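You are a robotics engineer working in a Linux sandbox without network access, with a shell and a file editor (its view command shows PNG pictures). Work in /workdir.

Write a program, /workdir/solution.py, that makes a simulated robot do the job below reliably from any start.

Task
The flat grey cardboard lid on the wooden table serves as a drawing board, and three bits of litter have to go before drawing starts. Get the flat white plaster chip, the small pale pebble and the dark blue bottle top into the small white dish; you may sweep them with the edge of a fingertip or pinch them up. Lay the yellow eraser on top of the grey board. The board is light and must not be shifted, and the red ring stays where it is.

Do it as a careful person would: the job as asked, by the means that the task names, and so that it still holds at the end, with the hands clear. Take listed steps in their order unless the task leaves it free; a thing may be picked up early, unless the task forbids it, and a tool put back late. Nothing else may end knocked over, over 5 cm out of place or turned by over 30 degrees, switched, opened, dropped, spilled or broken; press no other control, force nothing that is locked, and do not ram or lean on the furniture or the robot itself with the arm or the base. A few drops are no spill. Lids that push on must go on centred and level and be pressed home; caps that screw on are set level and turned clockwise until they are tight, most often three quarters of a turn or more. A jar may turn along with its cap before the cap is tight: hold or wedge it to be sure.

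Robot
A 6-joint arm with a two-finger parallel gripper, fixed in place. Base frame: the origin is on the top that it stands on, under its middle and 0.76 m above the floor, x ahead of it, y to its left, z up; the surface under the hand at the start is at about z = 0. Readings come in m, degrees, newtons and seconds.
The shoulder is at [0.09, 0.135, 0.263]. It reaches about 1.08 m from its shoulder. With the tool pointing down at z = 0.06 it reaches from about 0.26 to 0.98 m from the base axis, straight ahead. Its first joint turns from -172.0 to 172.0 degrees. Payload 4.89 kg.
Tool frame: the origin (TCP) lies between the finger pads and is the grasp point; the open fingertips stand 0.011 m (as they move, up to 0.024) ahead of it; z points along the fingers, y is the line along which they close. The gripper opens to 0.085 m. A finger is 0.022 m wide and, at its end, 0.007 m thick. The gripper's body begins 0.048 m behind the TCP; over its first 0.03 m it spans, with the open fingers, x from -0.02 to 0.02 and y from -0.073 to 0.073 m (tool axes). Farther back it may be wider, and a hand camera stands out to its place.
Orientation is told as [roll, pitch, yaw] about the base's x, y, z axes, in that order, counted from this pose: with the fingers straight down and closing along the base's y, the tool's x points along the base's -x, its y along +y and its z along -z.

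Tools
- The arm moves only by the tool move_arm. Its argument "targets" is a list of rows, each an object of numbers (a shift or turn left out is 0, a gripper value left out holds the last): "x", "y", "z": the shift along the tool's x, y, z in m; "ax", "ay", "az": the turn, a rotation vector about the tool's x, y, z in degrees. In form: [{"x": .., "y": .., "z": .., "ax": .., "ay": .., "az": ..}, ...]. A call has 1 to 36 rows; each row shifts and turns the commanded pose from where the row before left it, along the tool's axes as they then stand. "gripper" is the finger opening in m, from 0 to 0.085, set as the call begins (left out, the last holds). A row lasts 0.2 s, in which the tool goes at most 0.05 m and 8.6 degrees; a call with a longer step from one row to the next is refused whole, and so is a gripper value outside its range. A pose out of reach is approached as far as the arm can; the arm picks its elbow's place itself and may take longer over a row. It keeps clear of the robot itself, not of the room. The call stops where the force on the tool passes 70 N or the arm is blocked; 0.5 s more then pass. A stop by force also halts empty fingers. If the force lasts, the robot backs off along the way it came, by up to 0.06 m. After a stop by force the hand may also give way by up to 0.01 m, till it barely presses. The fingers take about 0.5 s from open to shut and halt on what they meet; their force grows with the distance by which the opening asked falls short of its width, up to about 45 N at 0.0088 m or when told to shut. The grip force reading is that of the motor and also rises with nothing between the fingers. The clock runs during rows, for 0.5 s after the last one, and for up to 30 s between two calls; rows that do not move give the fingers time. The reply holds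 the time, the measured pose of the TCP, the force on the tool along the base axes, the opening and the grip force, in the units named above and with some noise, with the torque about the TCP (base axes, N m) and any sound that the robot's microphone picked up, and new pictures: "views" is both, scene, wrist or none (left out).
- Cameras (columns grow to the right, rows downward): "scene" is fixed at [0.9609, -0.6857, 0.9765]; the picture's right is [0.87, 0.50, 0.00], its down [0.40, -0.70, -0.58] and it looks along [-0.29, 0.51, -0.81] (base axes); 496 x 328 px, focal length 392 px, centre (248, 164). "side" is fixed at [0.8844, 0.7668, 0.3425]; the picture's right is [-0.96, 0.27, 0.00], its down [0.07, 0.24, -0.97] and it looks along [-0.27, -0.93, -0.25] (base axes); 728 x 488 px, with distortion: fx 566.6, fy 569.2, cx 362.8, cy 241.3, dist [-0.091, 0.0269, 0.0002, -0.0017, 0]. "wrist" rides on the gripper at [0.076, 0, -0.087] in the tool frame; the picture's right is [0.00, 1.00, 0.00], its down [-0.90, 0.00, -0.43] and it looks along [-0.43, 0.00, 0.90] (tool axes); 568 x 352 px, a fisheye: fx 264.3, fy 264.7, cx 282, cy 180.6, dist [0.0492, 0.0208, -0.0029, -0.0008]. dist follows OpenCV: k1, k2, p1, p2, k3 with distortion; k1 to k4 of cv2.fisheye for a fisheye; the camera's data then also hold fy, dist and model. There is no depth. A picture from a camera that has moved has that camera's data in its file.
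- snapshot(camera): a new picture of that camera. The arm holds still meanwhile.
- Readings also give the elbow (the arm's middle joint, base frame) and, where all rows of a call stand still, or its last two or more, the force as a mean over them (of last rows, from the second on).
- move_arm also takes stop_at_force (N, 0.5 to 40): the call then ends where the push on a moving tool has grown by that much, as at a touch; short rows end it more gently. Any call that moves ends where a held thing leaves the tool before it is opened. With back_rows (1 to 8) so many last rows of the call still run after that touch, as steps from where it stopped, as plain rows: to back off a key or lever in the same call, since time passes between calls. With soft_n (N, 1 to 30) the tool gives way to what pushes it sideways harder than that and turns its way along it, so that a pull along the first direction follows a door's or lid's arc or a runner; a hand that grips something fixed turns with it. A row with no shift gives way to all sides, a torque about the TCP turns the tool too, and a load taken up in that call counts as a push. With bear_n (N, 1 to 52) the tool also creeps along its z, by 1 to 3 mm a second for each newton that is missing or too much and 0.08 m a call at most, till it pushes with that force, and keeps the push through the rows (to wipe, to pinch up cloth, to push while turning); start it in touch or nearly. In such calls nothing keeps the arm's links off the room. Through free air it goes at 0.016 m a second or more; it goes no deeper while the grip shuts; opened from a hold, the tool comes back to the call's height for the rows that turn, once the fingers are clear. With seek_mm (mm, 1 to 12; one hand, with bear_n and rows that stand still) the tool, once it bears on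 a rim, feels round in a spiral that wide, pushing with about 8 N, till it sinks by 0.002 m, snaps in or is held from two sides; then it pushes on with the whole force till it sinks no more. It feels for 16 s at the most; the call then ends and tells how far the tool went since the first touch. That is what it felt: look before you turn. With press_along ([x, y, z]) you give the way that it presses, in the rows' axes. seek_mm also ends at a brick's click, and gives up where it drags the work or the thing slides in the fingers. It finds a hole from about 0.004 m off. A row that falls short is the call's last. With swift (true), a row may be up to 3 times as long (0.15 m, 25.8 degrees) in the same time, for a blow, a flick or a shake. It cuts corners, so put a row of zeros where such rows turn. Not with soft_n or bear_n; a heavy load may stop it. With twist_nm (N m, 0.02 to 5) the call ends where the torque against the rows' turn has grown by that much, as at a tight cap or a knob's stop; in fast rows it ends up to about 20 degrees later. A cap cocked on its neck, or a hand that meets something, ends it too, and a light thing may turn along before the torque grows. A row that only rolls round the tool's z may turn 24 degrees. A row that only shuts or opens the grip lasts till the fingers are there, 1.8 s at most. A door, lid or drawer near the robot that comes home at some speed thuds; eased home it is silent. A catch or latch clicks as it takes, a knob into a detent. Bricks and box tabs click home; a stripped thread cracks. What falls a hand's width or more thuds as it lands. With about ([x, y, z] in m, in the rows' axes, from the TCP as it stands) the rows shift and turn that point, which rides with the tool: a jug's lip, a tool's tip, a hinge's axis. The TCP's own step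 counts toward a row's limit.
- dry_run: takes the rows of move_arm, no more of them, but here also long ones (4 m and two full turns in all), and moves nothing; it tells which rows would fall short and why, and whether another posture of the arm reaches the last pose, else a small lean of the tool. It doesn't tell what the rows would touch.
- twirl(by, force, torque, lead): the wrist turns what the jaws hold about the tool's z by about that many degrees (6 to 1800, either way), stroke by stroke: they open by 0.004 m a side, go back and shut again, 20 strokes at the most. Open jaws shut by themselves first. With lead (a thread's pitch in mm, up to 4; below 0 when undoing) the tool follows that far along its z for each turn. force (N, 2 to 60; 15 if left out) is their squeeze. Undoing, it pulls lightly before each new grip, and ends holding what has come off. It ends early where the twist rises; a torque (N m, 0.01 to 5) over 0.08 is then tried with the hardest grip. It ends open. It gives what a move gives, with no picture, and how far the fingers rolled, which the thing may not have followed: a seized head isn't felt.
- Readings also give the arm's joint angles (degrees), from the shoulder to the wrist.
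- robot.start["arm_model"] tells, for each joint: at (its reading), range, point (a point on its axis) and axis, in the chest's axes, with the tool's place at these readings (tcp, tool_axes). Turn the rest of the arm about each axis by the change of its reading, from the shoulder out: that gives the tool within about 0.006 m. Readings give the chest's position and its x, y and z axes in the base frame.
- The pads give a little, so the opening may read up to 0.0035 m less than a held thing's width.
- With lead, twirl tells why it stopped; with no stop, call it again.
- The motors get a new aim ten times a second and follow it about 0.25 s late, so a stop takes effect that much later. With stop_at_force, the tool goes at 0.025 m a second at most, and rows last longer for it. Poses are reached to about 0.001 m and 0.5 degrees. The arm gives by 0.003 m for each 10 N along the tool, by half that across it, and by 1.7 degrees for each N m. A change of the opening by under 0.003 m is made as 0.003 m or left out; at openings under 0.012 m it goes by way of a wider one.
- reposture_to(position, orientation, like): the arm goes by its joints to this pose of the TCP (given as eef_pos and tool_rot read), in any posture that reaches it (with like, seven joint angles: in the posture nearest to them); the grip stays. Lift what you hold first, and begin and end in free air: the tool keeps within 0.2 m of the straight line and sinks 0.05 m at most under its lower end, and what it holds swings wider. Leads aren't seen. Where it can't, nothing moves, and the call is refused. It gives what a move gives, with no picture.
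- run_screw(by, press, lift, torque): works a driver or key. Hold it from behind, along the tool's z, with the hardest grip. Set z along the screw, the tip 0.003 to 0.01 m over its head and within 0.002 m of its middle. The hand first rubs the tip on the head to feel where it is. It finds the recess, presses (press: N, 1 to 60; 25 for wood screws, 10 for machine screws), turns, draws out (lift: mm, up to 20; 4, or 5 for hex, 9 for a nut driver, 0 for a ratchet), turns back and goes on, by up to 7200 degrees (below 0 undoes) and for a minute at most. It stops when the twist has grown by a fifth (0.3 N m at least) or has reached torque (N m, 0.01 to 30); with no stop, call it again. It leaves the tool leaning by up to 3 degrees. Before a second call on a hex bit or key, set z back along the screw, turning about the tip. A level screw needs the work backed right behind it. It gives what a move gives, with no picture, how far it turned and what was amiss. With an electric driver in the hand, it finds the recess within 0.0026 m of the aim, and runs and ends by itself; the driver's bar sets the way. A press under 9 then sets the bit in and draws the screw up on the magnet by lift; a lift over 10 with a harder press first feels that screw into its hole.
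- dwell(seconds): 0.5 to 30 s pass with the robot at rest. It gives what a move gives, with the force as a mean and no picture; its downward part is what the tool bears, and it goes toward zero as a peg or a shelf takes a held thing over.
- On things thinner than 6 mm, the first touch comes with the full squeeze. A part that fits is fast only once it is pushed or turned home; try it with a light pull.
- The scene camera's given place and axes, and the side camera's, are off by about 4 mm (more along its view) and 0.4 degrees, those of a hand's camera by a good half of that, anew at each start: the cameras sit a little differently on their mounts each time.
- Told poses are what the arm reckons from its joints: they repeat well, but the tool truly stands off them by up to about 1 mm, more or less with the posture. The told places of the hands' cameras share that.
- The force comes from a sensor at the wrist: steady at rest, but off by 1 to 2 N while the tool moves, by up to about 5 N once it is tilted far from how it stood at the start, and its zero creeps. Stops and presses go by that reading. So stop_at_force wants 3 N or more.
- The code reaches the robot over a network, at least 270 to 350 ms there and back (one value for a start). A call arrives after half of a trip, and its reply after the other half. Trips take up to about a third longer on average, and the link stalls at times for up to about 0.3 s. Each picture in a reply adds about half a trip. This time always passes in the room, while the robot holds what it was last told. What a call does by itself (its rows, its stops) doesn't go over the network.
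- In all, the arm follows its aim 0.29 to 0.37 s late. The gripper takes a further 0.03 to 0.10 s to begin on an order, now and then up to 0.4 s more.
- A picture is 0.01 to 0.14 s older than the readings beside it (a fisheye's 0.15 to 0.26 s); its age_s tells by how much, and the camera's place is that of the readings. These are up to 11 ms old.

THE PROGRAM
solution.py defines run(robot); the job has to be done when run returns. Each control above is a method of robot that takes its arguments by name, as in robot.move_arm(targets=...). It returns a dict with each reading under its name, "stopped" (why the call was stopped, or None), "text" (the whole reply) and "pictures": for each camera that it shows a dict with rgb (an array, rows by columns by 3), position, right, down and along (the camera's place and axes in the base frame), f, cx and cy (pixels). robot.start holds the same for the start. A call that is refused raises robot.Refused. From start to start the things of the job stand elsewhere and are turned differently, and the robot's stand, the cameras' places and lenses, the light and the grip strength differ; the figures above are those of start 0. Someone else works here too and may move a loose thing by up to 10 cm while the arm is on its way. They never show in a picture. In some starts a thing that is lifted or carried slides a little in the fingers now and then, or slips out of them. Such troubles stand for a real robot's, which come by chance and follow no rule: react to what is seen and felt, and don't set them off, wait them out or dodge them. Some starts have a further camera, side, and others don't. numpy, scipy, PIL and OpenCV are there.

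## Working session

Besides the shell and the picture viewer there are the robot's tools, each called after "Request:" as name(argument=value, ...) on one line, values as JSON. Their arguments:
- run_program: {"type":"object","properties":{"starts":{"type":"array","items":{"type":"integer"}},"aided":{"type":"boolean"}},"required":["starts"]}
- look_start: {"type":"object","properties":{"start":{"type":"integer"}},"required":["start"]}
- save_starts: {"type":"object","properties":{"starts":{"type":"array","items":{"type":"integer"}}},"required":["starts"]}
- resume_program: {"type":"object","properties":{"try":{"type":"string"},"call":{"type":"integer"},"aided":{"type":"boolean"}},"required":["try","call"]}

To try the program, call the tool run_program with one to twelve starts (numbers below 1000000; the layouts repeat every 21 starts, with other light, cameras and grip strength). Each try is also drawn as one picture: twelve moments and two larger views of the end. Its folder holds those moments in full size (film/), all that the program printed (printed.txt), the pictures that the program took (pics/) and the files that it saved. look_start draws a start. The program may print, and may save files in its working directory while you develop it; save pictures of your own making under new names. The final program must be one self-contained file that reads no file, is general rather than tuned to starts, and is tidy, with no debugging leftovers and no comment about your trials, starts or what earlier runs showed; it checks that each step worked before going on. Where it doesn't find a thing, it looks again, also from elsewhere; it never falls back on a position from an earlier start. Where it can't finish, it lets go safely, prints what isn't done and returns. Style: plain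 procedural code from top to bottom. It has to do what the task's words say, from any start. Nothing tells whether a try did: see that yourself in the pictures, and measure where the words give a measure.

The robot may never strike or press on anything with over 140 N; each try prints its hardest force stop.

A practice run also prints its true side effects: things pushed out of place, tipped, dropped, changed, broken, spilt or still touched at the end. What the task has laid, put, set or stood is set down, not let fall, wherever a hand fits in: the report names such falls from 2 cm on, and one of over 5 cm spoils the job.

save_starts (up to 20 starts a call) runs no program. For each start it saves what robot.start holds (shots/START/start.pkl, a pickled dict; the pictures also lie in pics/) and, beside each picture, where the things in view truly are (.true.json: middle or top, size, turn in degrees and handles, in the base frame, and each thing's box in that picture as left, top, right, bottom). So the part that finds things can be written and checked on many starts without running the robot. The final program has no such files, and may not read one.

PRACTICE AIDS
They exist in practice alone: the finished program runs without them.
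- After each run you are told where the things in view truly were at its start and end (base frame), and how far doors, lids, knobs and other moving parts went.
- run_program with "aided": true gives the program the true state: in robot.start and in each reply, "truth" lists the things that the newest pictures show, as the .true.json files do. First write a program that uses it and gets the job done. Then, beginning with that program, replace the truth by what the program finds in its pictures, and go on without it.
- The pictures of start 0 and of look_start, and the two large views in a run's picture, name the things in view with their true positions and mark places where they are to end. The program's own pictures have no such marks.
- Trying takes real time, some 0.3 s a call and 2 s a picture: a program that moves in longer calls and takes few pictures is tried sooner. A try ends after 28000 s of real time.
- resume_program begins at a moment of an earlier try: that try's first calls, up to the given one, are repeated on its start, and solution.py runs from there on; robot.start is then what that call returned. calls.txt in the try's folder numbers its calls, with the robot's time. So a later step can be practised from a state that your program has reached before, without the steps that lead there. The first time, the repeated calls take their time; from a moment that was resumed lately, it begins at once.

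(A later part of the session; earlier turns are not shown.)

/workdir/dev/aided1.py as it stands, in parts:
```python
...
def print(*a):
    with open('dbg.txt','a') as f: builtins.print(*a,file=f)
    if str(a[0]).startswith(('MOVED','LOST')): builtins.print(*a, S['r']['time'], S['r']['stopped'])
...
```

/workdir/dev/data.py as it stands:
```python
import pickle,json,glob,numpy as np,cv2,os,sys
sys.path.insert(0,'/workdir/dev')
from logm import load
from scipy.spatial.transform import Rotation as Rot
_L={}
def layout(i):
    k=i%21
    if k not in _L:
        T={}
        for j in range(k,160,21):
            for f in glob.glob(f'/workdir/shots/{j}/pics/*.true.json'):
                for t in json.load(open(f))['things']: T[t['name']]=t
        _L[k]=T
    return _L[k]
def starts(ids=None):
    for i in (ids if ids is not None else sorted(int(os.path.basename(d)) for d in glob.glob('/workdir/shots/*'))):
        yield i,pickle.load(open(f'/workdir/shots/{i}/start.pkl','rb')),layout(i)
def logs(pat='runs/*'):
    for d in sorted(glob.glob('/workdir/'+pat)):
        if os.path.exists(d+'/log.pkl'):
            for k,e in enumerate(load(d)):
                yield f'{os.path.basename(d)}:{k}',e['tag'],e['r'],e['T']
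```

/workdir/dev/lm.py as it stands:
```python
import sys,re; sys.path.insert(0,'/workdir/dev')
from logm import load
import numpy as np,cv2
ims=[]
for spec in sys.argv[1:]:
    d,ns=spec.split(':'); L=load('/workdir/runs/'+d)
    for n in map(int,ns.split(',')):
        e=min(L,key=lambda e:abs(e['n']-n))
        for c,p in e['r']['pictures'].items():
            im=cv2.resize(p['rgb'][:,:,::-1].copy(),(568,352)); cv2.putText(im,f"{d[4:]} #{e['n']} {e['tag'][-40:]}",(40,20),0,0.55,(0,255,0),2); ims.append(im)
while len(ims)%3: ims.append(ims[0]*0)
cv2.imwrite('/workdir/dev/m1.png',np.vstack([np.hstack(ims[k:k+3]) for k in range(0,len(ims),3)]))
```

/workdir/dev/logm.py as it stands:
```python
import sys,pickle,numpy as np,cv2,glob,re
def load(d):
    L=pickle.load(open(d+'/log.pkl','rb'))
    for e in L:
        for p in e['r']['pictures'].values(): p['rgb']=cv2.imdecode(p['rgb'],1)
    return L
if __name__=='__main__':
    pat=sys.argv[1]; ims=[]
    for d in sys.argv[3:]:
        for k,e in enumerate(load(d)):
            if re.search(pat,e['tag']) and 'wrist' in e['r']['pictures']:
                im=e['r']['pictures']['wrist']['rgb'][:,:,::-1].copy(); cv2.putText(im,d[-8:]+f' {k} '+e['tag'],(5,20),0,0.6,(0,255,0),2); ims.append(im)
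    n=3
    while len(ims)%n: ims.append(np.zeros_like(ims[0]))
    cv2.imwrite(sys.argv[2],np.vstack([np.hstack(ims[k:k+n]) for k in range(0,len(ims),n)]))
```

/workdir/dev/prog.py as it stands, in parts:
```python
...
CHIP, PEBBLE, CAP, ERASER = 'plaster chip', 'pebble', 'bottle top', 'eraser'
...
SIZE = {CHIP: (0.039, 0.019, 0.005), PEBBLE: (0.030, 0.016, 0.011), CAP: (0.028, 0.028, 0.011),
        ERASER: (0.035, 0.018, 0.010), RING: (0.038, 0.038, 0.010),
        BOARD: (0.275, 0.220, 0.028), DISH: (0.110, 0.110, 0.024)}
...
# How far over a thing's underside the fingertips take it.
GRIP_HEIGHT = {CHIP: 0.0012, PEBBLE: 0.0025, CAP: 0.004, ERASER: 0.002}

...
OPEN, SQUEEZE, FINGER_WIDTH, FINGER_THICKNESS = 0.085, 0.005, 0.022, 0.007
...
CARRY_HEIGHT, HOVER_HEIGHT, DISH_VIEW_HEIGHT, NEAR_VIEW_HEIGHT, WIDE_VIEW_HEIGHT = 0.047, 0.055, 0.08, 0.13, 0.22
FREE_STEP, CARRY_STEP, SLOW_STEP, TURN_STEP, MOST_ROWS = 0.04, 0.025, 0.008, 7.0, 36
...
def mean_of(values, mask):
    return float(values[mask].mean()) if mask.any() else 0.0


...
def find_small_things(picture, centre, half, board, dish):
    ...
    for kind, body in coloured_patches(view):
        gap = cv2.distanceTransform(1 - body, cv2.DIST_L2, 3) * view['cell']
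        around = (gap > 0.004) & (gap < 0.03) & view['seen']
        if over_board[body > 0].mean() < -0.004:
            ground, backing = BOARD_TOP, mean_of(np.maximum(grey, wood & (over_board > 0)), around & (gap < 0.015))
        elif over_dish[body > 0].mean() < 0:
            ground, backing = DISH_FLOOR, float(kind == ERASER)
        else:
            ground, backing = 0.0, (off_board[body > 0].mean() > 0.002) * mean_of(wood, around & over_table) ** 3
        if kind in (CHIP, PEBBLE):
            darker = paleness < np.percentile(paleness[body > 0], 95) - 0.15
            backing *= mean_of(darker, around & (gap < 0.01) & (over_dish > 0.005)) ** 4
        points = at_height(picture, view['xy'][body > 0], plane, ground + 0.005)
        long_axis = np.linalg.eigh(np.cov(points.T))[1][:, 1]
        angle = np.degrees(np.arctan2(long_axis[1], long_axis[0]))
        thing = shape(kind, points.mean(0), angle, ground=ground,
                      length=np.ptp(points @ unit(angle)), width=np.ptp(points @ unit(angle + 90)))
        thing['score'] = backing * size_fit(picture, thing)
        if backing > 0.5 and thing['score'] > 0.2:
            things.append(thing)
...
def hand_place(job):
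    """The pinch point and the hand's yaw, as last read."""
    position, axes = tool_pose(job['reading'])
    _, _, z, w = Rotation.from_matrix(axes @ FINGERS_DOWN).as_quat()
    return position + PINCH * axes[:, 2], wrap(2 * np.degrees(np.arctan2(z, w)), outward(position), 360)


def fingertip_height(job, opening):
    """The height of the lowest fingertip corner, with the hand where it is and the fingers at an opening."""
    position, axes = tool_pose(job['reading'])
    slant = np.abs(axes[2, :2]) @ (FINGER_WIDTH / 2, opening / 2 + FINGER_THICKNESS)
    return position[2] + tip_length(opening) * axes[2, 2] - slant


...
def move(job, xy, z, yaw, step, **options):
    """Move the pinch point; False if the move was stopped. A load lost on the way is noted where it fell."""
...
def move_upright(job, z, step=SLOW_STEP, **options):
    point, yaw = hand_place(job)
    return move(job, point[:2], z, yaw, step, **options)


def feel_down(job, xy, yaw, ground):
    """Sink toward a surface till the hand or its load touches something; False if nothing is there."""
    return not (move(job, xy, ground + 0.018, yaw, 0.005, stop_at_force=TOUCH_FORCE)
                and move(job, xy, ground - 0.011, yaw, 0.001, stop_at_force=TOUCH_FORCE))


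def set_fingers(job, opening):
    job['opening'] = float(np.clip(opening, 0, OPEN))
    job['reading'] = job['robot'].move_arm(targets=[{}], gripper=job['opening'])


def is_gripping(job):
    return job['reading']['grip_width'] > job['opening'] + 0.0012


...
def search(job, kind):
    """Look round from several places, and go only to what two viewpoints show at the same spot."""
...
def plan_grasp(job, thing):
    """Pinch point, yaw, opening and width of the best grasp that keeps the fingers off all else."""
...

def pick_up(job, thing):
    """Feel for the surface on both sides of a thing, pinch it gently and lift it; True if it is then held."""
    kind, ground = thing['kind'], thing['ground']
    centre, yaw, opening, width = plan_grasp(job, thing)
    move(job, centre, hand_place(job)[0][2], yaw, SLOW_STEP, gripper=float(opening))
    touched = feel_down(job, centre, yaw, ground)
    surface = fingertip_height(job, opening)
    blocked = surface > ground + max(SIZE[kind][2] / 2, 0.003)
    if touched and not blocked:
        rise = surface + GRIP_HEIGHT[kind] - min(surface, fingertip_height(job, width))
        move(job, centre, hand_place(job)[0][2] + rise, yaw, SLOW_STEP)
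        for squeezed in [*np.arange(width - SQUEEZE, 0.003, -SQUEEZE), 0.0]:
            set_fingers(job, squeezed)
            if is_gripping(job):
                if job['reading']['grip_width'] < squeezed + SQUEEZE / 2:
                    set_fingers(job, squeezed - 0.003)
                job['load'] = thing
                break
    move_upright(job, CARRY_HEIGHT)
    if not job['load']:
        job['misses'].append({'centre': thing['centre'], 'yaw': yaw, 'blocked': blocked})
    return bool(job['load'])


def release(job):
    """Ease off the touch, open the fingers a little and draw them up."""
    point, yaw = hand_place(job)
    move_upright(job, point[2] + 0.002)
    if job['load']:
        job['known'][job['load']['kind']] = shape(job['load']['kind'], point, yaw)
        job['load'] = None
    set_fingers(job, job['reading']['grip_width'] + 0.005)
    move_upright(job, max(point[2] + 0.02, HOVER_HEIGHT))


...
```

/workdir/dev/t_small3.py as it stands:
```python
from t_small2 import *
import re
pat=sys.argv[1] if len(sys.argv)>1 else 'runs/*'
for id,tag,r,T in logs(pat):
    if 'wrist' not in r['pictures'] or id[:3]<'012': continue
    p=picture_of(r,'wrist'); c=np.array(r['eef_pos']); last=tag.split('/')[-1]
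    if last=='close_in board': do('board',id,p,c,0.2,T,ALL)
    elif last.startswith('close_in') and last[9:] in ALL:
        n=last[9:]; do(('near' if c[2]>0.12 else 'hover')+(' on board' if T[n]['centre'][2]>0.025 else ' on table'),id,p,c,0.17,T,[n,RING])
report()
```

```bash
cd /workdir && grep -v ' \. ' runs/019_start403/dbg.txt | sed -n '/clear_away  bottle top/,$p' | grep -E 'plan_grasp|pick_up|TRUTH|fingertip|VIRTUAL|set_down|release|search|feel|bottle' | cut -c1-200 | head -80
```

```text
 195.9 #101  clear_away  bottle top
 195.9 #101    close_in  <bottle top [ 0.314 -0.409] a163 g0.028 35x31 s0.960 err [-76.6 -65.9] -19deg>
 200.3 #103      sightings -> [<bottle top [ 0.39  -0.342] a-173 g0.028 37x31 s0.856 err [-0.7  1. ] 5deg>]
 202.7 #105      sightings -> [<bottle top [ 0.391 -0.344] a147 g0.028 36x31 s0.862 err [-0.4 -1. ] -35deg>]
 202.7 #105    close_in -> <bottle top [ 0.391 -0.344] a147 g0.028 36x31 s0.862 err [-0.4 -1. ] -35deg>
 202.7 #105    VIRTUAL ('B', 'bottle top')
 202.7 #105    pick_up  <bottle top [ 0.403 -0.308] a147 g0.028 36x31 s0.862 err [12.3 34.5] -35deg>
 202.7 #105      plan_grasp -> [[ 0.4033 -0.3085] -101.9416 0.05 0.028]
 213.7 #108      feel_down -> True
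 213.7 #108      fingertip_height -> 0.0285
 213.7 #108      fingertip_height -> 0.0257
 223.5 #115    pick_up -> False
 228.7 #118    look_over_board -> [<bottle top [ 0.39  -0.344] a154 g0.028 35x30 s0.957 err [-1.2 -0.8] -28deg>]
 228.7 #118    close_in  <bottle top [ 0.39  -0.344] a154 g0.028 35x30 s0.957 err [-1.2 -0.8] -28deg>
 232.2 #120      sightings -> [<bottle top [ 0.39  -0.344] a148 g0.028 34x31 s0.942 err [-0.8 -0.9] -34deg>]
 234.3 #122      sightings -> [<bottle top [ 0.391 -0.344] a143 g0.028 35x31 s0.869 err [-0.3 -1.4] -39deg>]
 234.3 #122    close_in -> <bottle top [ 0.391 -0.344] a143 g0.028 35x31 s0.869 err [-0.3 -1.4] -39deg>
 234.3 #122    pick_up  <bottle top [ 0.391 -0.344] a143 g0.028 35x31 s0.869 err [-0.3 -1.4] -39deg>
 234.3 #122      plan_grasp -> [[ 0.3907 -0.3444] -46.1579 0.05 0.028]
 244.0 #125      feel_down -> True
 244.0 #125      fingertip_height -> 0.0285
 244.0 #125      fingertip_height -> 0.0257
 248.3 #128    pick_up -> True
 248.3 #128    VIRTUAL ('C', 'bottle top')
 248.3 #129        TRUTH bottle top [0.39, -0.344, 0.049] -> [0.864, -0.534, 0.05] tilt 12
 253.6 #131        TRUTH bottle top [0.865, -0.534, 0.05] -> [0.779, -0.591, 0.047] tilt 4
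 256.2 #132      VIRTUAL ('D', 'bottle top')
 256.2 #132      set_down  [ 0.8106 -0.615 ] -72.213 0.008
 256.2 #133        TRUTH bottle top [0.779, -0.591, 0.047] -> [0.81, -0.615, 0.049] tilt 13
 261.1 #135          TRUTH plaster chip [0.749, -0.582, 0.011] -> [0.759, -0.585, 0.015] tilt 26
 261.1 #135          TRUTH pebble [0.776, -0.567, 0.013] -> [0.78, -0.582, 0.012] tilt 12
 264.9 #135        feel_down -> True
 264.9 #135        release 
 266.1 #137          TRUTH plaster chip [0.76, -0.583, 0.014] -> [0.752, -0.577, 0.011] tilt 0
 266.1 #137          TRUTH trinket dish [0.757, -0.569, 0.021] -> [0.751, -0.563, 0.012] tilt 0
 266.1 #137          TRUTH pebble [0.781, -0.581, 0.011] -> [0.776, -0.575, 0.012] tilt 15
 270.0 #138    look_into_dish  [bottle top]
 285.8 #146    close_in  <bottle top [ 0.809 -0.616] a-72 g0.0 28x28 s0.000 err [ 0.4 -3.7] -53deg>
 290.2 #148    look_into_dish  [bottle top]
 309.4 #156    close_in  <bottle top [ 0.809 -0.616] a-72 g0.0 28x28 s0.000 err [ 0.4 -3.7] -53deg>
 314.6 #158    search  bottle top
 321.4 #162      sightings -> [<bottle top [ 0.809 -0.612] a121 g0.0 29x28 s0.525 err [-0.4  0.3] -40deg>]
 327.4 #165      sightings -> [<bottle top [ 0.807 -0.613] a93 g0.0 27x24 s0.953 err [-2.  -0.6] -68deg>]
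 327.4 #165      close_in  <bottle top [ 0.807 -0.613] a93 g0.0 27x24 s0.953 err [-2.  -0.6] -68deg>
 361.9 #181      sightings -> [<bottle top [ 0.807 -0.613] a94 g0.0 27x24 s0.955 err [-1.8 -0.6] -67deg>]
 377.6 #188  VIRTUAL ('A', 'eraser')
 390.2 #194    VIRTUAL ('B', 'eraser')
 390.2 #194    pick_up  <eraser [ 0.773 -0.06 ] a174 g0.0 40x20 s0.979 err [25.2 22.7] 0deg>
 390.2 #194      plan_grasp -> [[ 0.7761 -0.0596] 14.2765 0.046 0.024]
 400.9 #197      feel_down -> True
 400.9 #197      fingertip_height -> 0.001
 400.9 #197      fingertip_height -> -0.0014
 411.9 #204    pick_up -> False
 423.9 #211    pick_up  <eraser [ 0.749 -0.083] a174 g0.0 39x20 s0.988 err [ 1.1 -0.3] 0deg>
 423.9 #211      plan_grasp -> [[ 0.7491 -0.0833] -5.8425 0.04 0.018]
 434.2 #214      feel_down -> True
 434.2 #214      fingertip_height -> 0.0011
 434.2 #214      fingertip_height -> -0.0007
 439.0 #217    pick_up -> True
 439.0 #217      set_down  [ 0.3884 -0.3022] -42.6248 0.028
 439.0 #218        TRUTH eraser [0.748, -0.084, 0.049] -> [0.388, -0.301, 0.049] tilt 0
 449.4 #220        feel_down -> True
 449.4 #220        release 
 456.1 #225    look_into_dish  [plaster chip pebble bottle top]
 477.8 #233  inspect -> [bottle top]
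 477.8 #233  clear_away  bottle top
 477.8 #233    close_in  <bottle top [ 0.809 -0.616] a-72 g0.0 28x28 s0.000 err [ 0.4 -3.7] -53deg>
 483.0 #235    look_into_dish  [bottle top]
 502.2 #243    close_in  <bottle top [ 0.809 -0.616] a-72 g0.0 28x28 s0.000 err [ 0.4 -3.7] -53deg>
 507.4 #245    search  bottle top
 514.2 #249      sightings -> [<bottle top [ 0.809 -0.612] a141 g0.0 28x28 s0.554 err [-0.2  0.2] -20deg>]
 520.2 #252      sightings -> [<bottle top [ 0.807 -0.613] a92 g0.0 27x24 s0.949 err [-1.9 -0.7] -69deg>]
 520.2 #252      close_in  <bottle top [ 0.807 -0.613] a92 g0.0 27x24 s0.949 err [-1.9 -0.7] -69deg>
 554.8 #268      sightings -> [<bottle top [ 0.807 -0.613] a92 g0.0 27x24 s0.934 err [-2.  -0.7] -69deg>]
 570.6 #275    look_into_dish  [plaster chip pebble bottle top]
 593.1 #283  inspect -> [bottle top]
```

```bash
cd /workdir && sed -n '/405.3 #208      set_down/,$p' runs/019_start405/dbg.txt | cut -c1-220 | head -20; echo ......; grep -n -B12 -A10 -E 'TRUTH shoe' runs/019_start405/dbg.txt | cut -c1-220 | head -60; grep -n -i "slip\|left the\|70" runs/019_start405/dbg.txt | grep -v -E "stop_at_force.*grown" | grep -E ' \. .*[a-z]{4} [a-z]{3}' | cut -c1-250 | grep -v "push" | head
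```

```text
 405.3 #208      set_down  [ 0.4893 -0.4862] -6.5107 0.008
 405.3 #209        TRUTH bottle top [0.508, -0.425, 0.049] -> [0.487, -0.486, 0.049] tilt 0
 408.3 #209        . 6  [0.4891, -0.4862, 0.0714] [-0.1, -0.2, -6.6] F [1.0, 0.2, 0.6] w 0.0272 17.3  
 410.3 #210          . 5 {'stop_at_force': '3'} [0.4892, -0.4863, 0.0508] [-0.1, -0.2, -6.6] F [0.7, -0.5, 1.4] w 0.0272 17.1  
 416.2 #211          . 30 {'stop_at_force': '3'} [0.4894, -0.4863, 0.0276] [0.4, 0.1, -6.6] F [1.0, -0.4, 1.5] w 0.0268 16.7 stopped in row 25: the force on the tool changed by as much  
 416.2 #211        feel_down -> True
 418.4 #212        . 6  [0.4895, -0.4855, 0.0714] [-0.3, 0.3, -6.6] F [0.5, -0.1, 0.5] w 0.0268 16.6  
 418.4 #212      close_in  <dish [ 0.507 -0.49 ] a0 g0.0 110x110 s0.927 err [ 19.9 -83.7] -45deg>
 418.4 #213        TRUTH bottle top [0.487, -0.486, 0.049] -> [0.525, -0.51, 0.049] tilt 0
 420.6 #213        . 6  [0.5267, -0.5115, 0.0713] [0.5, -0.2, -47.4] F [0.8, -0.1, 0.8] w 0.0268 17.0  
 420.6 #214        sightings -> [<dish [ 0.488 -0.407] a0 g0.0 110x110 s0.680 err [ 0.9 -0.7] -45deg>]
 420.6 #215        TRUTH bottle top [0.525, -0.51, 0.049] -> [0.508, -0.426, 0.049] tilt 0
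 423.1 #215        . 4  [0.5105, -0.4271, 0.0711] [-0.2, 0.3, -43.6] F [1.0, -0.7, 0.6] w 0.0268 16.7  
 423.1 #216        sightings -> [<dish [ 0.488 -0.407] a0 g0.0 110x110 s0.924 err [ 0.9 -0.7] -45deg>]
 423.1 #216      close_in -> <dish [ 0.488 -0.407] a0 g0.0 110x110 s0.924 err [ 0.9 -0.7] -45deg>
 423.1 #216        dish_contents -> [<plaster chip [ 0.5   -0.386] a150 g0.0 39x19 s0.053 err [ 1.9 -2.7] 4deg> <pebble [ 0.496 -0.417] a0 g0.0 30x16 s0.090 err [-1.1  0.3] 0deg>]
 423.1 #216      spot_in_dish -> [[ 0.4703 -0.4031] -6.5452]
 423.1 #216      set_down  [ 0.4703 -0.4031] -6.5452 0.008
 423.1 #217        TRUTH bottle top [0.508, -0.426, 0.049] -> [0.468, -0.404, 0.049] tilt 0
 426.1 #217        . 6  [0.4703, -0.4037, 0.0714] [0.0, -0.1, -6.6] F [1.7, 0.0, 0.6] w 0.0268 17.1  
......
232: 223.3 #114      . 1 {'gripper': '0.02'} [0.5366, -0.3587, 0.029] [0.1, -0.3, -126.8] F [0.5, -0.3, 2.0] w 0.0212 2.5 stopped in row 1: the held thing left the tool; the commande 
262: 259.1 #131      . 6  [0.5438, -0.3643, 0.0312] [0.1, -0.2, 51.5] F [1.2, -0.4, 2.0] w 0.0168 0.1 stopped in row 1: the held thing left the tool; the commande 
291: 289.2 #147      . 6  [0.5539, -0.3713, 0.0697] [-0.1, 0.2, 7.1] F [0.3, -0.7, 0.1] w 0.0088 0.0 stopped in row 6: the held thing left the tool; the commande 
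356: 350.6 #177        . 30 {'stop_at_force': '3'} [0.3008, -0.1702, 0.0488] [0.0, -0.2, -35.4] F [0.7, -0.9, 1.1] w 0.0501 0.1 stopped in row 25: the force on the tool changed by as much  
439: 432.5 #219          . 30 {'stop_at_force': '3'} [0.4703, -0.4035, 0.0355] [0.0, -0.1, -6.6] F [0.8, 0.0, 1.3] w 0.0268 16.8 stopped in row 17: the force on the tool changed by as much  
```

```bash
cd /workdir && python3 dev/lm.py 019_start403:148,156,165,167 019_start405:108,123 019_start402:225,228,230
```

```text
(no output)
```

View /workdir/dev/m1.png

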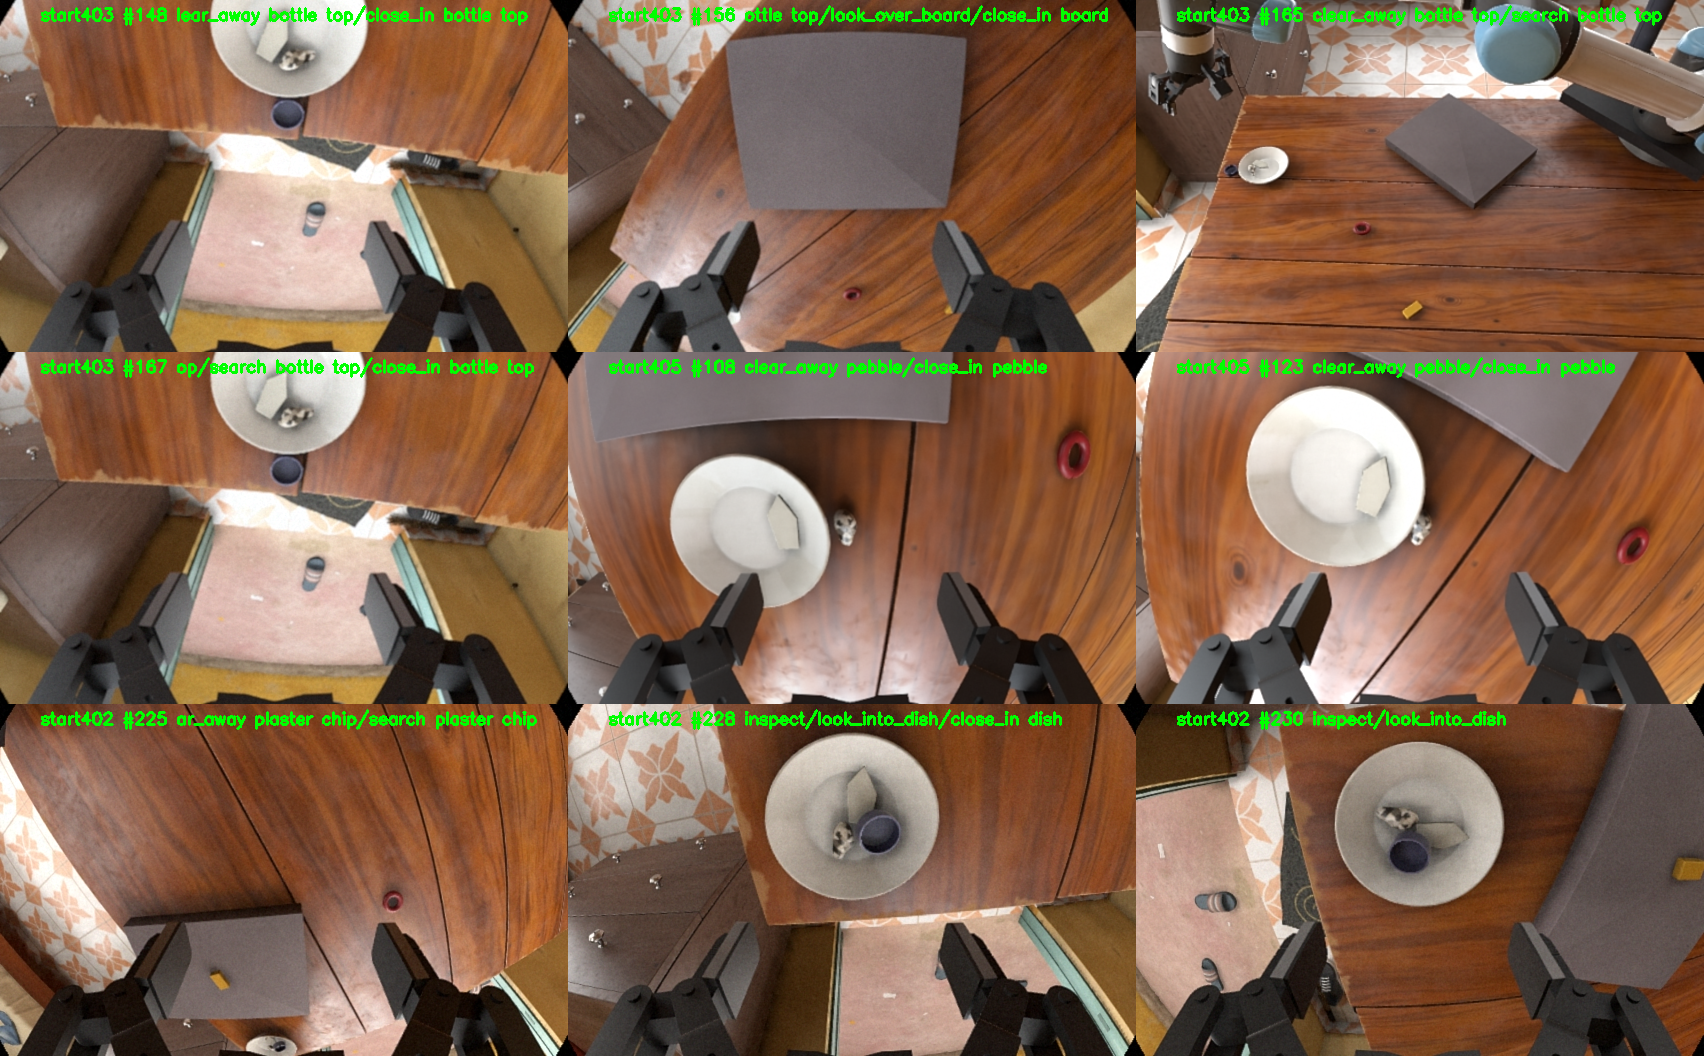

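```bash
cd /workdir && grep ' \. ' runs/019_start405/dbg.txt | grep stopped | grep -v 'changed by' | cut -c1-250; echo; grep -n 'shoe' runs/019_start405/dbg.txt | cut -c1-200; grep -n 'board \[' runs/019_start405/dbg.txt | grep 'close_in ->' | cut -c1-170; sed -n '/84.8 #44      set_down/,/111.2 #60/p' runs/019_start405/dbg.txt | cut -c1-220
```

```text
 223.3 #114      . 1 {'gripper': '0.02'} [0.5366, -0.3587, 0.029] [0.1, -0.3, -126.8] F [0.5, -0.3, 2.0] w 0.0212 2.5 stopped in row 1: the held thing left the tool; the commande 
 225.5 #115      . 1 {'gripper': '0.017'} [0.5363, -0.3587, 0.0308] [0.5, -0.5, -126.8] F [1.0, -0.1, 1.5] w 0.0168 0.0 stopped in row 1: the force on the tool passed its limit at  
 259.1 #131      . 6  [0.5438, -0.3643, 0.0312] [0.1, -0.2, 51.5] F [1.2, -0.4, 2.0] w 0.0168 0.1 stopped in row 1: the held thing left the tool; the commande 
 289.2 #147      . 6  [0.5539, -0.3713, 0.0697] [-0.1, 0.2, 7.1] F [0.3, -0.7, 0.1] w 0.0088 0.0 stopped in row 6: the held thing left the tool; the commande 

21:  21.7 #10    close_in -> <board [ 0.349 -0.248] a135 g0.0 275x220 s0.801 err [-0.9 -1.2] 0deg>
56:  58.8 #30      close_in -> <board [ 0.347 -0.253] a135 g0.0 275x220 s0.773 err [ 2.1 -1.2] 0deg>
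152: 140.2 #76      close_in -> <board [ 0.347 -0.253] a135 g0.0 275x220 s0.775 err [ 2.1 -1.2] 0deg>
241: 231.4 #119      close_in -> <board [ 0.347 -0.253] a135 g0.0 275x220 s0.793 err [ 2.1 -1.2] 0deg>
269: 263.9 #134      close_in -> <board [ 0.344 -0.253] a135 g0.0 275x220 s0.828 err [-0.9 -1.2] 0deg>
298: 293.9 #150      close_in -> <board [ 0.344 -0.253] a135 g0.0 275x220 s0.846 err [-0.9 -1.2] 0deg>
373: 365.2 #187      close_in -> <board [ 0.344 -0.253] a135 g0.0 275x220 s0.842 err [-0.9 -1.2] 0deg>
458: 444.0 #226      close_in -> <board [ 0.344 -0.253] a135 g0.0 275x220 s0.868 err [-0.9 -1.2] 0deg>
488: 477.9 #243      close_in -> <board [ 0.347 -0.253] a135 g0.0 275x220 s0.819 err [ 2.1 -1.2] 0deg>
523: 519.4 #261      close_in -> <board [ 0.344 -0.253] a135 g0.0 275x220 s0.716 err [-0.9 -1.2] 0deg>
537: 528.5 #265      close_in -> <board [ 0.344 -0.253] a135 g0.0 275x220 s0.722 err [-0.9 -1.2] 0deg>
  84.8 #44      set_down  [ 0.4542 -0.4287] -43.3226 0.008
  84.8 #45        TRUTH plaster chip [0.503, -0.421, 0.048] -> [0.45, -0.425, 0.048] tilt 1
  87.3 #45        . 3  [0.4549, -0.4287, 0.0713] [0.1, 0.1, -43.6] F [0.6, 0.2, 0.2] w 0.0189 17.7  
  89.3 #46          . 5 {'stop_at_force': '3'} [0.4539, -0.4282, 0.0504] [0.1, 0.1, -43.1] F [0.0, 0.2, 1.2] w 0.0189 17.8  
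  91.1 #47          . 30 {'stop_at_force': '3'} [0.4538, -0.4286, 0.0491] [0.1, 0.1, -43.1] F [0.5, -0.1, 1.8] w 0.0189 18.4 stopped in row 5: the force on the tool changed by as much a 
  91.1 #47        feel_down -> True
  92.7 #48        . 3  [0.4543, -0.4283, 0.0708] [0.1, 0.1, -43.1] F [-0.3, 0.2, -0.1] w 0.0189 18.1  
  92.7 #48      close_in  <dish [ 0.463 -0.419] a0 g0.0 110x110 s0.928 err [-24.9 -15.3] -46deg>
  92.7 #49        TRUTH plaster chip [0.449, -0.424, 0.047] -> [0.479, -0.437, 0.048] tilt 1
  94.1 #49        . 2  [0.4837, -0.4405, 0.0716] [-0.2, -0.3, -46.1] F [-0.1, 0.2, 0.2] w 0.0189 17.7  
  94.1 #50        sightings -> [<dish [ 0.489 -0.404] a0 g0.0 110x110 s0.859 err [ 1.1 -0.3] -46deg>]
  94.1 #51        TRUTH plaster chip [0.479, -0.437, 0.048] -> [0.505, -0.42, 0.047] tilt 1
  96.2 #51        . 2  [0.5111, -0.4256, 0.0712] [0.1, 0.2, -43.7] F [-0.1, -0.7, 0.4] w 0.0189 17.3  
  96.2 #52        sightings -> [<dish [ 0.489 -0.405] a0 g0.0 110x110 s0.927 err [ 1.1 -1.3] -46deg>]
  96.2 #52      close_in -> <dish [ 0.489 -0.405] a0 g0.0 110x110 s0.927 err [ 1.1 -1.3] -46deg>
  96.2 #52        dish_contents -> []
  96.2 #52      spot_in_dish -> [[ 0.4802 -0.4147] -43.364]
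  96.2 #52      set_down  [ 0.4802 -0.4147] -43.364 0.008
  96.2 #53        TRUTH plaster chip [0.505, -0.42, 0.047] -> [0.473, -0.409, 0.047] tilt 1
  98.4 #53        . 2  [0.4798, -0.4142, 0.0711] [-0.1, -0.3, -43.2] F [0.8, -0.5, 0.0] w 0.0189 17.0  
 100.4 #54          . 5 {'stop_at_force': '3'} [0.4803, -0.4149, 0.0502] [0.1, 0.2, -43.2] F [-0.1, -0.1, 0.9] w 0.0189 16.7  
 104.8 #55          . 29 {'stop_at_force': '3'} [0.4804, -0.4151, 0.0348] [0.1, 0.2, -43.2] F [0.2, -0.3, 0.9] w 0.0189 16.8 stopped in row 18: the force on the tool changed by as much  
 104.8 #55        feel_down -> True
 104.8 #55        release 
 106.1 #56          . 1  [0.4806, -0.4146, 0.0368] [-0.1, -0.2, -43.2] F [0.5, -0.1, -0.1] w 0.0189 16.6  
 107.5 #57          . 1 {'gripper': '0.0239'} [0.4806, -0.4147, 0.0368] [-0.1, -0.2, -43.2] F [0.4, 0.1, 0.3] w 0.0237 0.2  
 109.8 #58          . 6  [0.4805, -0.4149, 0.0793] [-0.1, -0.2, -43.2] F [0.6, -0.1, 0.0] w 0.0237 0.0  
 109.8 #58    look_into_dish  [plaster chip]
 109.8 #58      close_in  <dish [ 0.489 -0.405] a0 g0.0 110x110 s0.927 err [ 1.1 -1.3] -46deg>
 111.2 #59        . 2 {'gripper': '0.085'} [0.5107, -0.4255, 0.1041] [0.0, 0.2, -43.5] F [-0.1, 0.1, 0.2] w 0.0852 0.0  
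 111.2 #60        sightings -> [<dish [ 0.489 -0.405] a0 g0.0 110x110 s0.901 err [ 1.1 -1.3] -46deg>]
```

```bash
cd /workdir && sed -n 22,56p runs/019_start405/dbg.txt | cut -c1-220; sed -n 222,236p runs/019_start405/dbg.txt | cut -c1-250; sed -n 253,263p runs/019_start405/dbg.txt | cut -c1-250
```

```text
  21.7 #10  look_over_board -> [<pebble [ 0.357 -0.325] a49 g0.028 27x15 s0.938 err [ 0.8 -0.2] 4deg> <bottle top [ 0.322 -0.218] a74 g0.028 35x33 s0.953 err [ 0.1 -0.1] 29deg> <plaster chip [ 0.434 -0.263] a-137 g0.028 
  21.7 #10  VIRTUAL ('A', 'plaster chip')
  21.7 #10  clear_away  plaster chip
  21.7 #10    close_in  <plaster chip [ 0.5   -0.188] a-137 g0.028 38x18 s0.992 err [64.2 73.3] -2deg>
  24.9 #11      . 5 {'gripper': '0.085'} [0.4998, -0.1867, 0.1543] [0.3, 0.3, 43.2] F [0.8, -0.1, 0.5] w 0.0852 0.0  
  24.9 #12      sightings -> [<plaster chip [ 0.435 -0.263] a-136 g0.028 38x19 s0.968 err [-0.9 -1.8] -1deg>]
  27.3 #13      . 3 {'gripper': '0.085'} [0.4348, -0.2631, 0.0915] [0.2, -0.5, 44.0] F [-0.2, 0.0, 0.0] w 0.0852 0.0  
  27.3 #14      sightings -> [<plaster chip [ 0.435 -0.263] a-137 g0.028 38x19 s0.976 err [-1.4 -1.6] -2deg>]
  27.3 #14    close_in -> <plaster chip [ 0.435 -0.263] a-137 g0.028 38x19 s0.976 err [-1.4 -1.6] -2deg>
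  27.3 #14    VIRTUAL ('B', 'plaster chip')
  27.3 #14    pick_up  <plaster chip [ 0.405 -0.246] a-137 g0.028 38x19 s0.976 err [-31.1  14.8] -2deg>
  27.3 #14      plan_grasp -> [[ 0.4049 -0.2462] -46.6023 0.061 0.039]
  31.6 #15      . 13 {'gripper': '0.061'} [0.4047, -0.2466, 0.0913] [-0.3, 0.0, -46.5] F [0.4, 0.0, -0.1] w 0.0612 0.0  
  33.6 #16        . 5 {'stop_at_force': '3'} [0.4053, -0.2458, 0.0701] [0.2, -0.1, -46.4] F [0.0, -0.3, 0.8] w 0.0612 0.0  
  39.9 #17        . 29 {'stop_at_force': '3'} [0.4056, -0.2456, 0.0465] [0.1, -0.1, -46.4] F [0.5, 0.0, 1.3] w 0.0612 0.0 stopped in row 27: the force on the tool changed by as much  
  39.9 #17      feel_down -> True
  39.9 #17      fingertip_height -> 0.0276
  39.9 #17      fingertip_height -> 0.0237
  41.1 #18      . 1  [0.4041, -0.2459, 0.0514] [-0.3, 0.1, -47.0] F [0.4, 0.2, -0.2] w 0.0612 0.0  
  42.5 #19      . 1 {'gripper': '0.034'} [0.4042, -0.2459, 0.0515] [-0.3, 0.1, -47.0] F [0.1, 0.1, 0.1] w 0.0341 0.0  
  43.9 #20      . 1 {'gripper': '0.029'} [0.4042, -0.2459, 0.0515] [-0.3, 0.0, -47.0] F [0.4, -0.1, 0.1] w 0.0293 0.0  
  45.3 #21      . 1 {'gripper': '0.024'} [0.4043, -0.2459, 0.0518] [-0.3, 0.0, -46.9] F [0.6, 0.1, 0.8] w 0.0244 0.2  
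  46.5 #22      . 1 {'gripper': '0.019'} [0.4044, -0.2461, 0.052] [-0.2, 0.0, -46.9] F [0.4, 0.2, 0.5] w 0.0192 0.1  
  47.8 #23      . 1 {'gripper': '0.014'} [0.4044, -0.2461, 0.0521] [-0.2, 0.0, -47.0] F [0.4, -0.3, 0.3] w 0.0144 0.1  
  49.2 #24      . 1 {'gripper': '0.009'} [0.4044, -0.246, 0.0521] [-0.2, 0.0, -46.9] F [0.6, -0.1, -0.2] w 0.0088 0.1  
  50.6 #25      . 1 {'gripper': '0.004'} [0.4043, -0.2462, 0.0519] [-0.2, 0.0, -46.9] F [0.2, -0.3, 2.3] w 0.0036 0.2  
  51.9 #26      . 1 {'gripper': '0.0'} [0.4043, -0.2461, 0.0518] [-0.2, 0.0, -47.0] F [0.5, -0.2, -0.3] w 0.0 35.5  
  53.5 #27      . 3  [0.4045, -0.2461, 0.0709] [-0.2, 0.0, -47.0] F [-0.6, 0.2, -0.1] w 0.0 35.0  
  53.5 #27    pick_up -> False
  53.5 #27    look_over_board 
  53.5 #27      close_in  <board [ 0.349 -0.248] a135 g0.0 275x220 s0.801 err [4.1 3.8] 0deg>
  54.9 #28        . 2  [0.4044, -0.2463, 0.0794] [0.2, -0.2, -47.0] F [-0.1, -0.1, -0.4] w 0.0 34.9  
  58.8 #29        . 13 {'gripper': '0.085'} [0.3497, -0.2487, 0.2448] [-0.1, -0.2, -135.1] F [0.2, -0.8, 0.0] w 0.0848 0.0  
  58.8 #30        sightings -> [<board [ 0.347 -0.253] a135 g0.0 275x220 s0.773 err [ 2.1 -1.2] 0deg>]
  58.8 #30      close_in -> <board [ 0.347 -0.253] a135 g0.0 275x220 s0.773 err [ 2.1 -1.2] 0deg>
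 205.8 #108      plan_grasp -> [[ 0.5364 -0.3587] -126.8014 0.052 0.03]
 210.0 #109      . 12 {'gripper': '0.052'} [0.5363, -0.3591, 0.0791] [0.0, -0.3, -127.0] F [0.7, -0.7, 0.3] w 0.052 0.0  
 212.6 #110        . 8 {'stop_at_force': '3'} [0.5367, -0.3581, 0.0427] [0.2, 0.1, -127.0] F [0.8, -0.2, 0.5] w 0.052 0.0  
 218.4 #111        . 30 {'stop_at_force': '3'} [0.5369, -0.3582, 0.0208] [-0.2, 0.4, -126.5] F [0.0, 0.0, 1.3] w 0.052 0.1 stopped in row 25: the force on the tool changed by as much  
 218.4 #111      feel_down -> True
 218.4 #111      fingertip_height -> -0.0001
 218.4 #111      fingertip_height -> -0.0031
 219.6 #112      . 1  [0.5359, -0.3584, 0.0257] [0.0, -0.3, -126.5] F [0.4, -0.5, 0.1] w 0.052 0.1  
 219.6 #113      TRUTH pebble [0.532, -0.36, 0.004] -> [0.536, -0.363, 0.005] tilt 18
 221.0 #113      . 1 {'gripper': '0.025'} [0.5362, -0.3586, 0.0276] [0.1, -0.4, -127.0] F [-0.8, 0.8, 4.0] w 0.0237 3.4  
 223.3 #114      . 1 {'gripper': '0.02'} [0.5366, -0.3587, 0.029] [0.1, -0.3, -126.8] F [0.5, -0.3, 2.0] w 0.0212 2.5 stopped in row 1: the held thing left the tool; the commande 
 225.5 #115      . 1 {'gripper': '0.017'} [0.5363, -0.3587, 0.0308] [0.5, -0.5, -126.8] F [1.0, -0.1, 1.5] w 0.0168 0.0 stopped in row 1: the force on the tool passed its limit at  
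 227.7 #116      . 6  [0.536, -0.3588, 0.0714] [0.0, -0.2, -126.8] F [0.5, -0.1, -0.3] w 0.0168 0.0  
 227.7 #116    pick_up -> False
 227.7 #116    look_over_board 
 251.6 #126        . 29 {'stop_at_force': '3'} [0.5442, -0.364, 0.0207] [-0.2, 0.5, 51.2] F [0.3, -0.3, 1.2] w 0.052 0.5 stopped in row 24: the force on the tool changed by as much  
 251.6 #126      feel_down -> True
 251.6 #126      fingertip_height -> -0.0002
 251.6 #126      fingertip_height -> -0.0032
 252.8 #127      . 1  [0.5442, -0.3636, 0.0262] [0.0, -0.2, 51.2] F [0.6, -0.4, -0.7] w 0.052 0.1  
 252.8 #128      TRUTH pebble [0.537, -0.367, 0.004] -> [0.542, -0.37, 0.004] tilt 18
 254.3 #128      . 1 {'gripper': '0.025'} [0.5443, -0.364, 0.0272] [-0.1, -0.2, 51.2] F [0.7, -0.1, 1.4] w 0.0248 0.3  
 256.8 #129      . 1 {'gripper': '0.02'} [0.5442, -0.3645, 0.029] [0.0, 0.0, 51.2] F [0.4, -0.7, 8.3] w 0.0224 0.2  
 258.2 #130      . 1 {'gripper': '0.017'} [0.5443, -0.3645, 0.031] [0.0, 0.0, 51.3] F [-0.3, -1.0, 13.0] w 0.0175 2.1  
 259.1 #131      . 6  [0.5438, -0.3643, 0.0312] [0.1, -0.2, 51.5] F [1.2, -0.4, 2.0] w 0.0168 0.1 stopped in row 1: the held thing left the tool; the commande 
 259.1 #131    pick_up -> False
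```

```bash
cd /workdir && python3 - <<'E'
import glob,re,numpy as np
for f in sorted(glob.glob('runs/01[2358]*/dbg.txt')):
    L=open(f).read().split('\n'); last={}
    for i,l in enumerate(L):
        m=re.search(r'TRUTH (.*?) (\[.*?\]) -> (\[.*?\])',l)
        if m:
            a,b=eval(m[2]),eval(m[3])
            if abs(a[2]-b[2])<0.003 and a[2]<0.04 and np.hypot(a[0]-b[0],a[1]-b[1])>0.008: print(f,l.strip()[:150])
        m=re.search(r'close_in  <(\D+?) \[ *(\S+) +(\S+?) *\].* s(\d\.\d+)',l)
        if m: last=dict(k=m[1],c=np.array([float(m[2]),float(m[3])]),s=float(m[4]))
        m=re.search(r'close_in -> <(\D+?) \[ *(\S+) +(\S+?) *\]',l)
        if m and last and last['s']>0 and np.hypot(*(last['c']-[float(m[2]),float(m[3])]))>0.025: print('  jump',f,last,l.strip()[:120])
E
```

```text
(no output)
```

```bash
cd /workdir/dev && python3 - <<'E'
s=open('prog.py').read()
def rep(a,b):
    global s
    assert s.count(a)==1,(s.count(a),a)
    s=s.replace(a,b)
i=s.index("def pick_up(job, thing):"); j=s.index("def release(job):")
s=s[:i]+'''def pinch(job, centre, yaw, width, height):
    """Close in small steps, with the fingertips held at a height, till something is gently gripped."""
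    for opening in [*np.arange(width - SQUEEZE, 0.003, -SQUEEZE), 0.0]:
        rise = height - fingertip_height(job, opening + SQUEEZE)
        if rise > 0.0004:
            move(job, centre, hand_place(job)[0][2] + rise, yaw, SLOW_STEP)
        set_fingers(job, opening)
        if is_gripping(job):
            if job['reading']['grip_width'] < opening + SQUEEZE / 2:
                set_fingers(job, opening - 0.003)
            return is_gripping(job)
    return False


def pick_up(job, thing):
    """Feel for the surface on both sides of a thing, pinch it and lift it; True if it is then held."""
    kind, ground = thing['kind'], thing['ground']
    centre, yaw, opening, width = plan_grasp(job, thing)
    move(job, centre, hand_place(job)[0][2], yaw, SLOW_STEP, gripper=float(opening))
    touched = feel_down(job, centre, yaw, ground)
    surface = fingertip_height(job, opening)
    blocked = surface > ground + max(SIZE[kind][2] / 2, 0.003)
    if touched and not blocked and pinch(job, centre, yaw, width, surface + GRIP_HEIGHT[kind]):
        job['load'] = thing
    move_upright(job, CARRY_HEIGHT)
    if not job['load']:
        job['misses'].append({'centre': thing['centre'], 'yaw': yaw, 'blocked': blocked})
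    return bool(job['load'])


'''+s[j:]
rep("PEBBLE: 0.0025, CAP","PEBBLE: 0.0016, CAP")
rep("""(off_board[body > 0].mean() > 0.002) * mean_of(wood, around & over_table) ** 3
        if kind in (CHIP, PEBBLE):
""","""(off_board[body > 0].mean() > 0.002) * mean_of(wood, around & over_table)
        if kind in (CHIP, PEBBLE):
            backing **= 1 if ground else 3
""")
open('prog.py','w').write(s)
E
python3 t_small2.py | grep -E "FP|scene"; python3 t_small3.py 'runs/01[3459]*' | grep -E "FP.*(bottle|eraser|ring)"
```

```text
('scene', 'bottle top') 158 miss 2 [1, 104] err [ 6.3 14.1 22. ] ang [51. 86. 90.] L [25. 38. 51.] W [21. 29. 37.] sc [0.47 0.66 0.94]
('scene', 'eraser') 159 miss 1 [135] err [ 6.8 16.9 23.5] ang [ 5. 18. 50.] L [32. 42. 56.] W [17. 25. 41.] sc [0.67 0.81 0.99]
('scene', 'pebble') 92 miss 68 [0, 1, 2, 4] err [ 6.8 13.7 25.1] ang [13. 35. 48.] L [18. 25. 34.] W [ 7. 11. 17.] sc [0.2  0.23 0.52]
('scene', 'plaster chip') 159 miss 1 [104] err [ 6.8 14.6 18.9] ang [ 2.  7. 10.] L [30. 37. 44.] W [15. 20. 24.] sc [0.61 0.81 0.97]
('scene', 'ring') 146 miss 8 [54, 58, 73, 75] err [ 6.7 14.3 22.7] ang [73. 89. 90.] L [30. 37. 43.] W [19. 33. 36.] sc [0.26 0.79 0.95]
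FP ('scene', 'pebble') 151 103 [(1.0, 0, [0.17, 0.36]), (1.0, 2, [0.79, -0.13])]
FP ('scene', 'bottle top') 7 5 [(0.84, 1, [0.47, -0.42]), (0.82, 1, [0.56, -0.39])]
FP ('wrist', 'plaster chip') 5 4 [(0.9, 18, [0.06, -0.26]), (0.73, 3, [0.24, -0.42])]
FP ('scene', 'plaster chip') 52 31 [(0.99, 28, [0.05, -0.26]), (0.98, 142, [0.07, -0.72])]
FP ('wrist', 'pebble') 46 23 [(1.0, 20, [0.3, -0.93]), (1.0, 40, [0.25, -0.91])]
FP ('scene', 'ring') 6 2 [(0.72, 91, [-0.09, -0.82]), (0.57, 87, [-0.09, -0.83])]
FP ('scene', 'eraser') 1 1 [(0.99, 135, [0.74, -0.17])]
FP ('board', 'pebble') 4 3 [(0.72, '010_start3:1', [0.45, -0.67]), (0.72, '011_start7:1', [0.23, -0.4])]
FP ('look', 'pebble') 5 2 [(0.67, '011_start10:15', [1.03, 0.06]), (0.55, '010_start5:15', [0.94, -0.03])]
FP ('board', 'eraser') 1 1 [(1.0, '013_start27:57', [0.47, -0.16])]
FP ('near on board', 'eraser') 1 1 [(1.0, '013_start27:58', [0.48, -0.16])]
FP ('hover on board', 'eraser') 1 1 [(1.0, '013_start27:59', [0.47, -0.16])]
```

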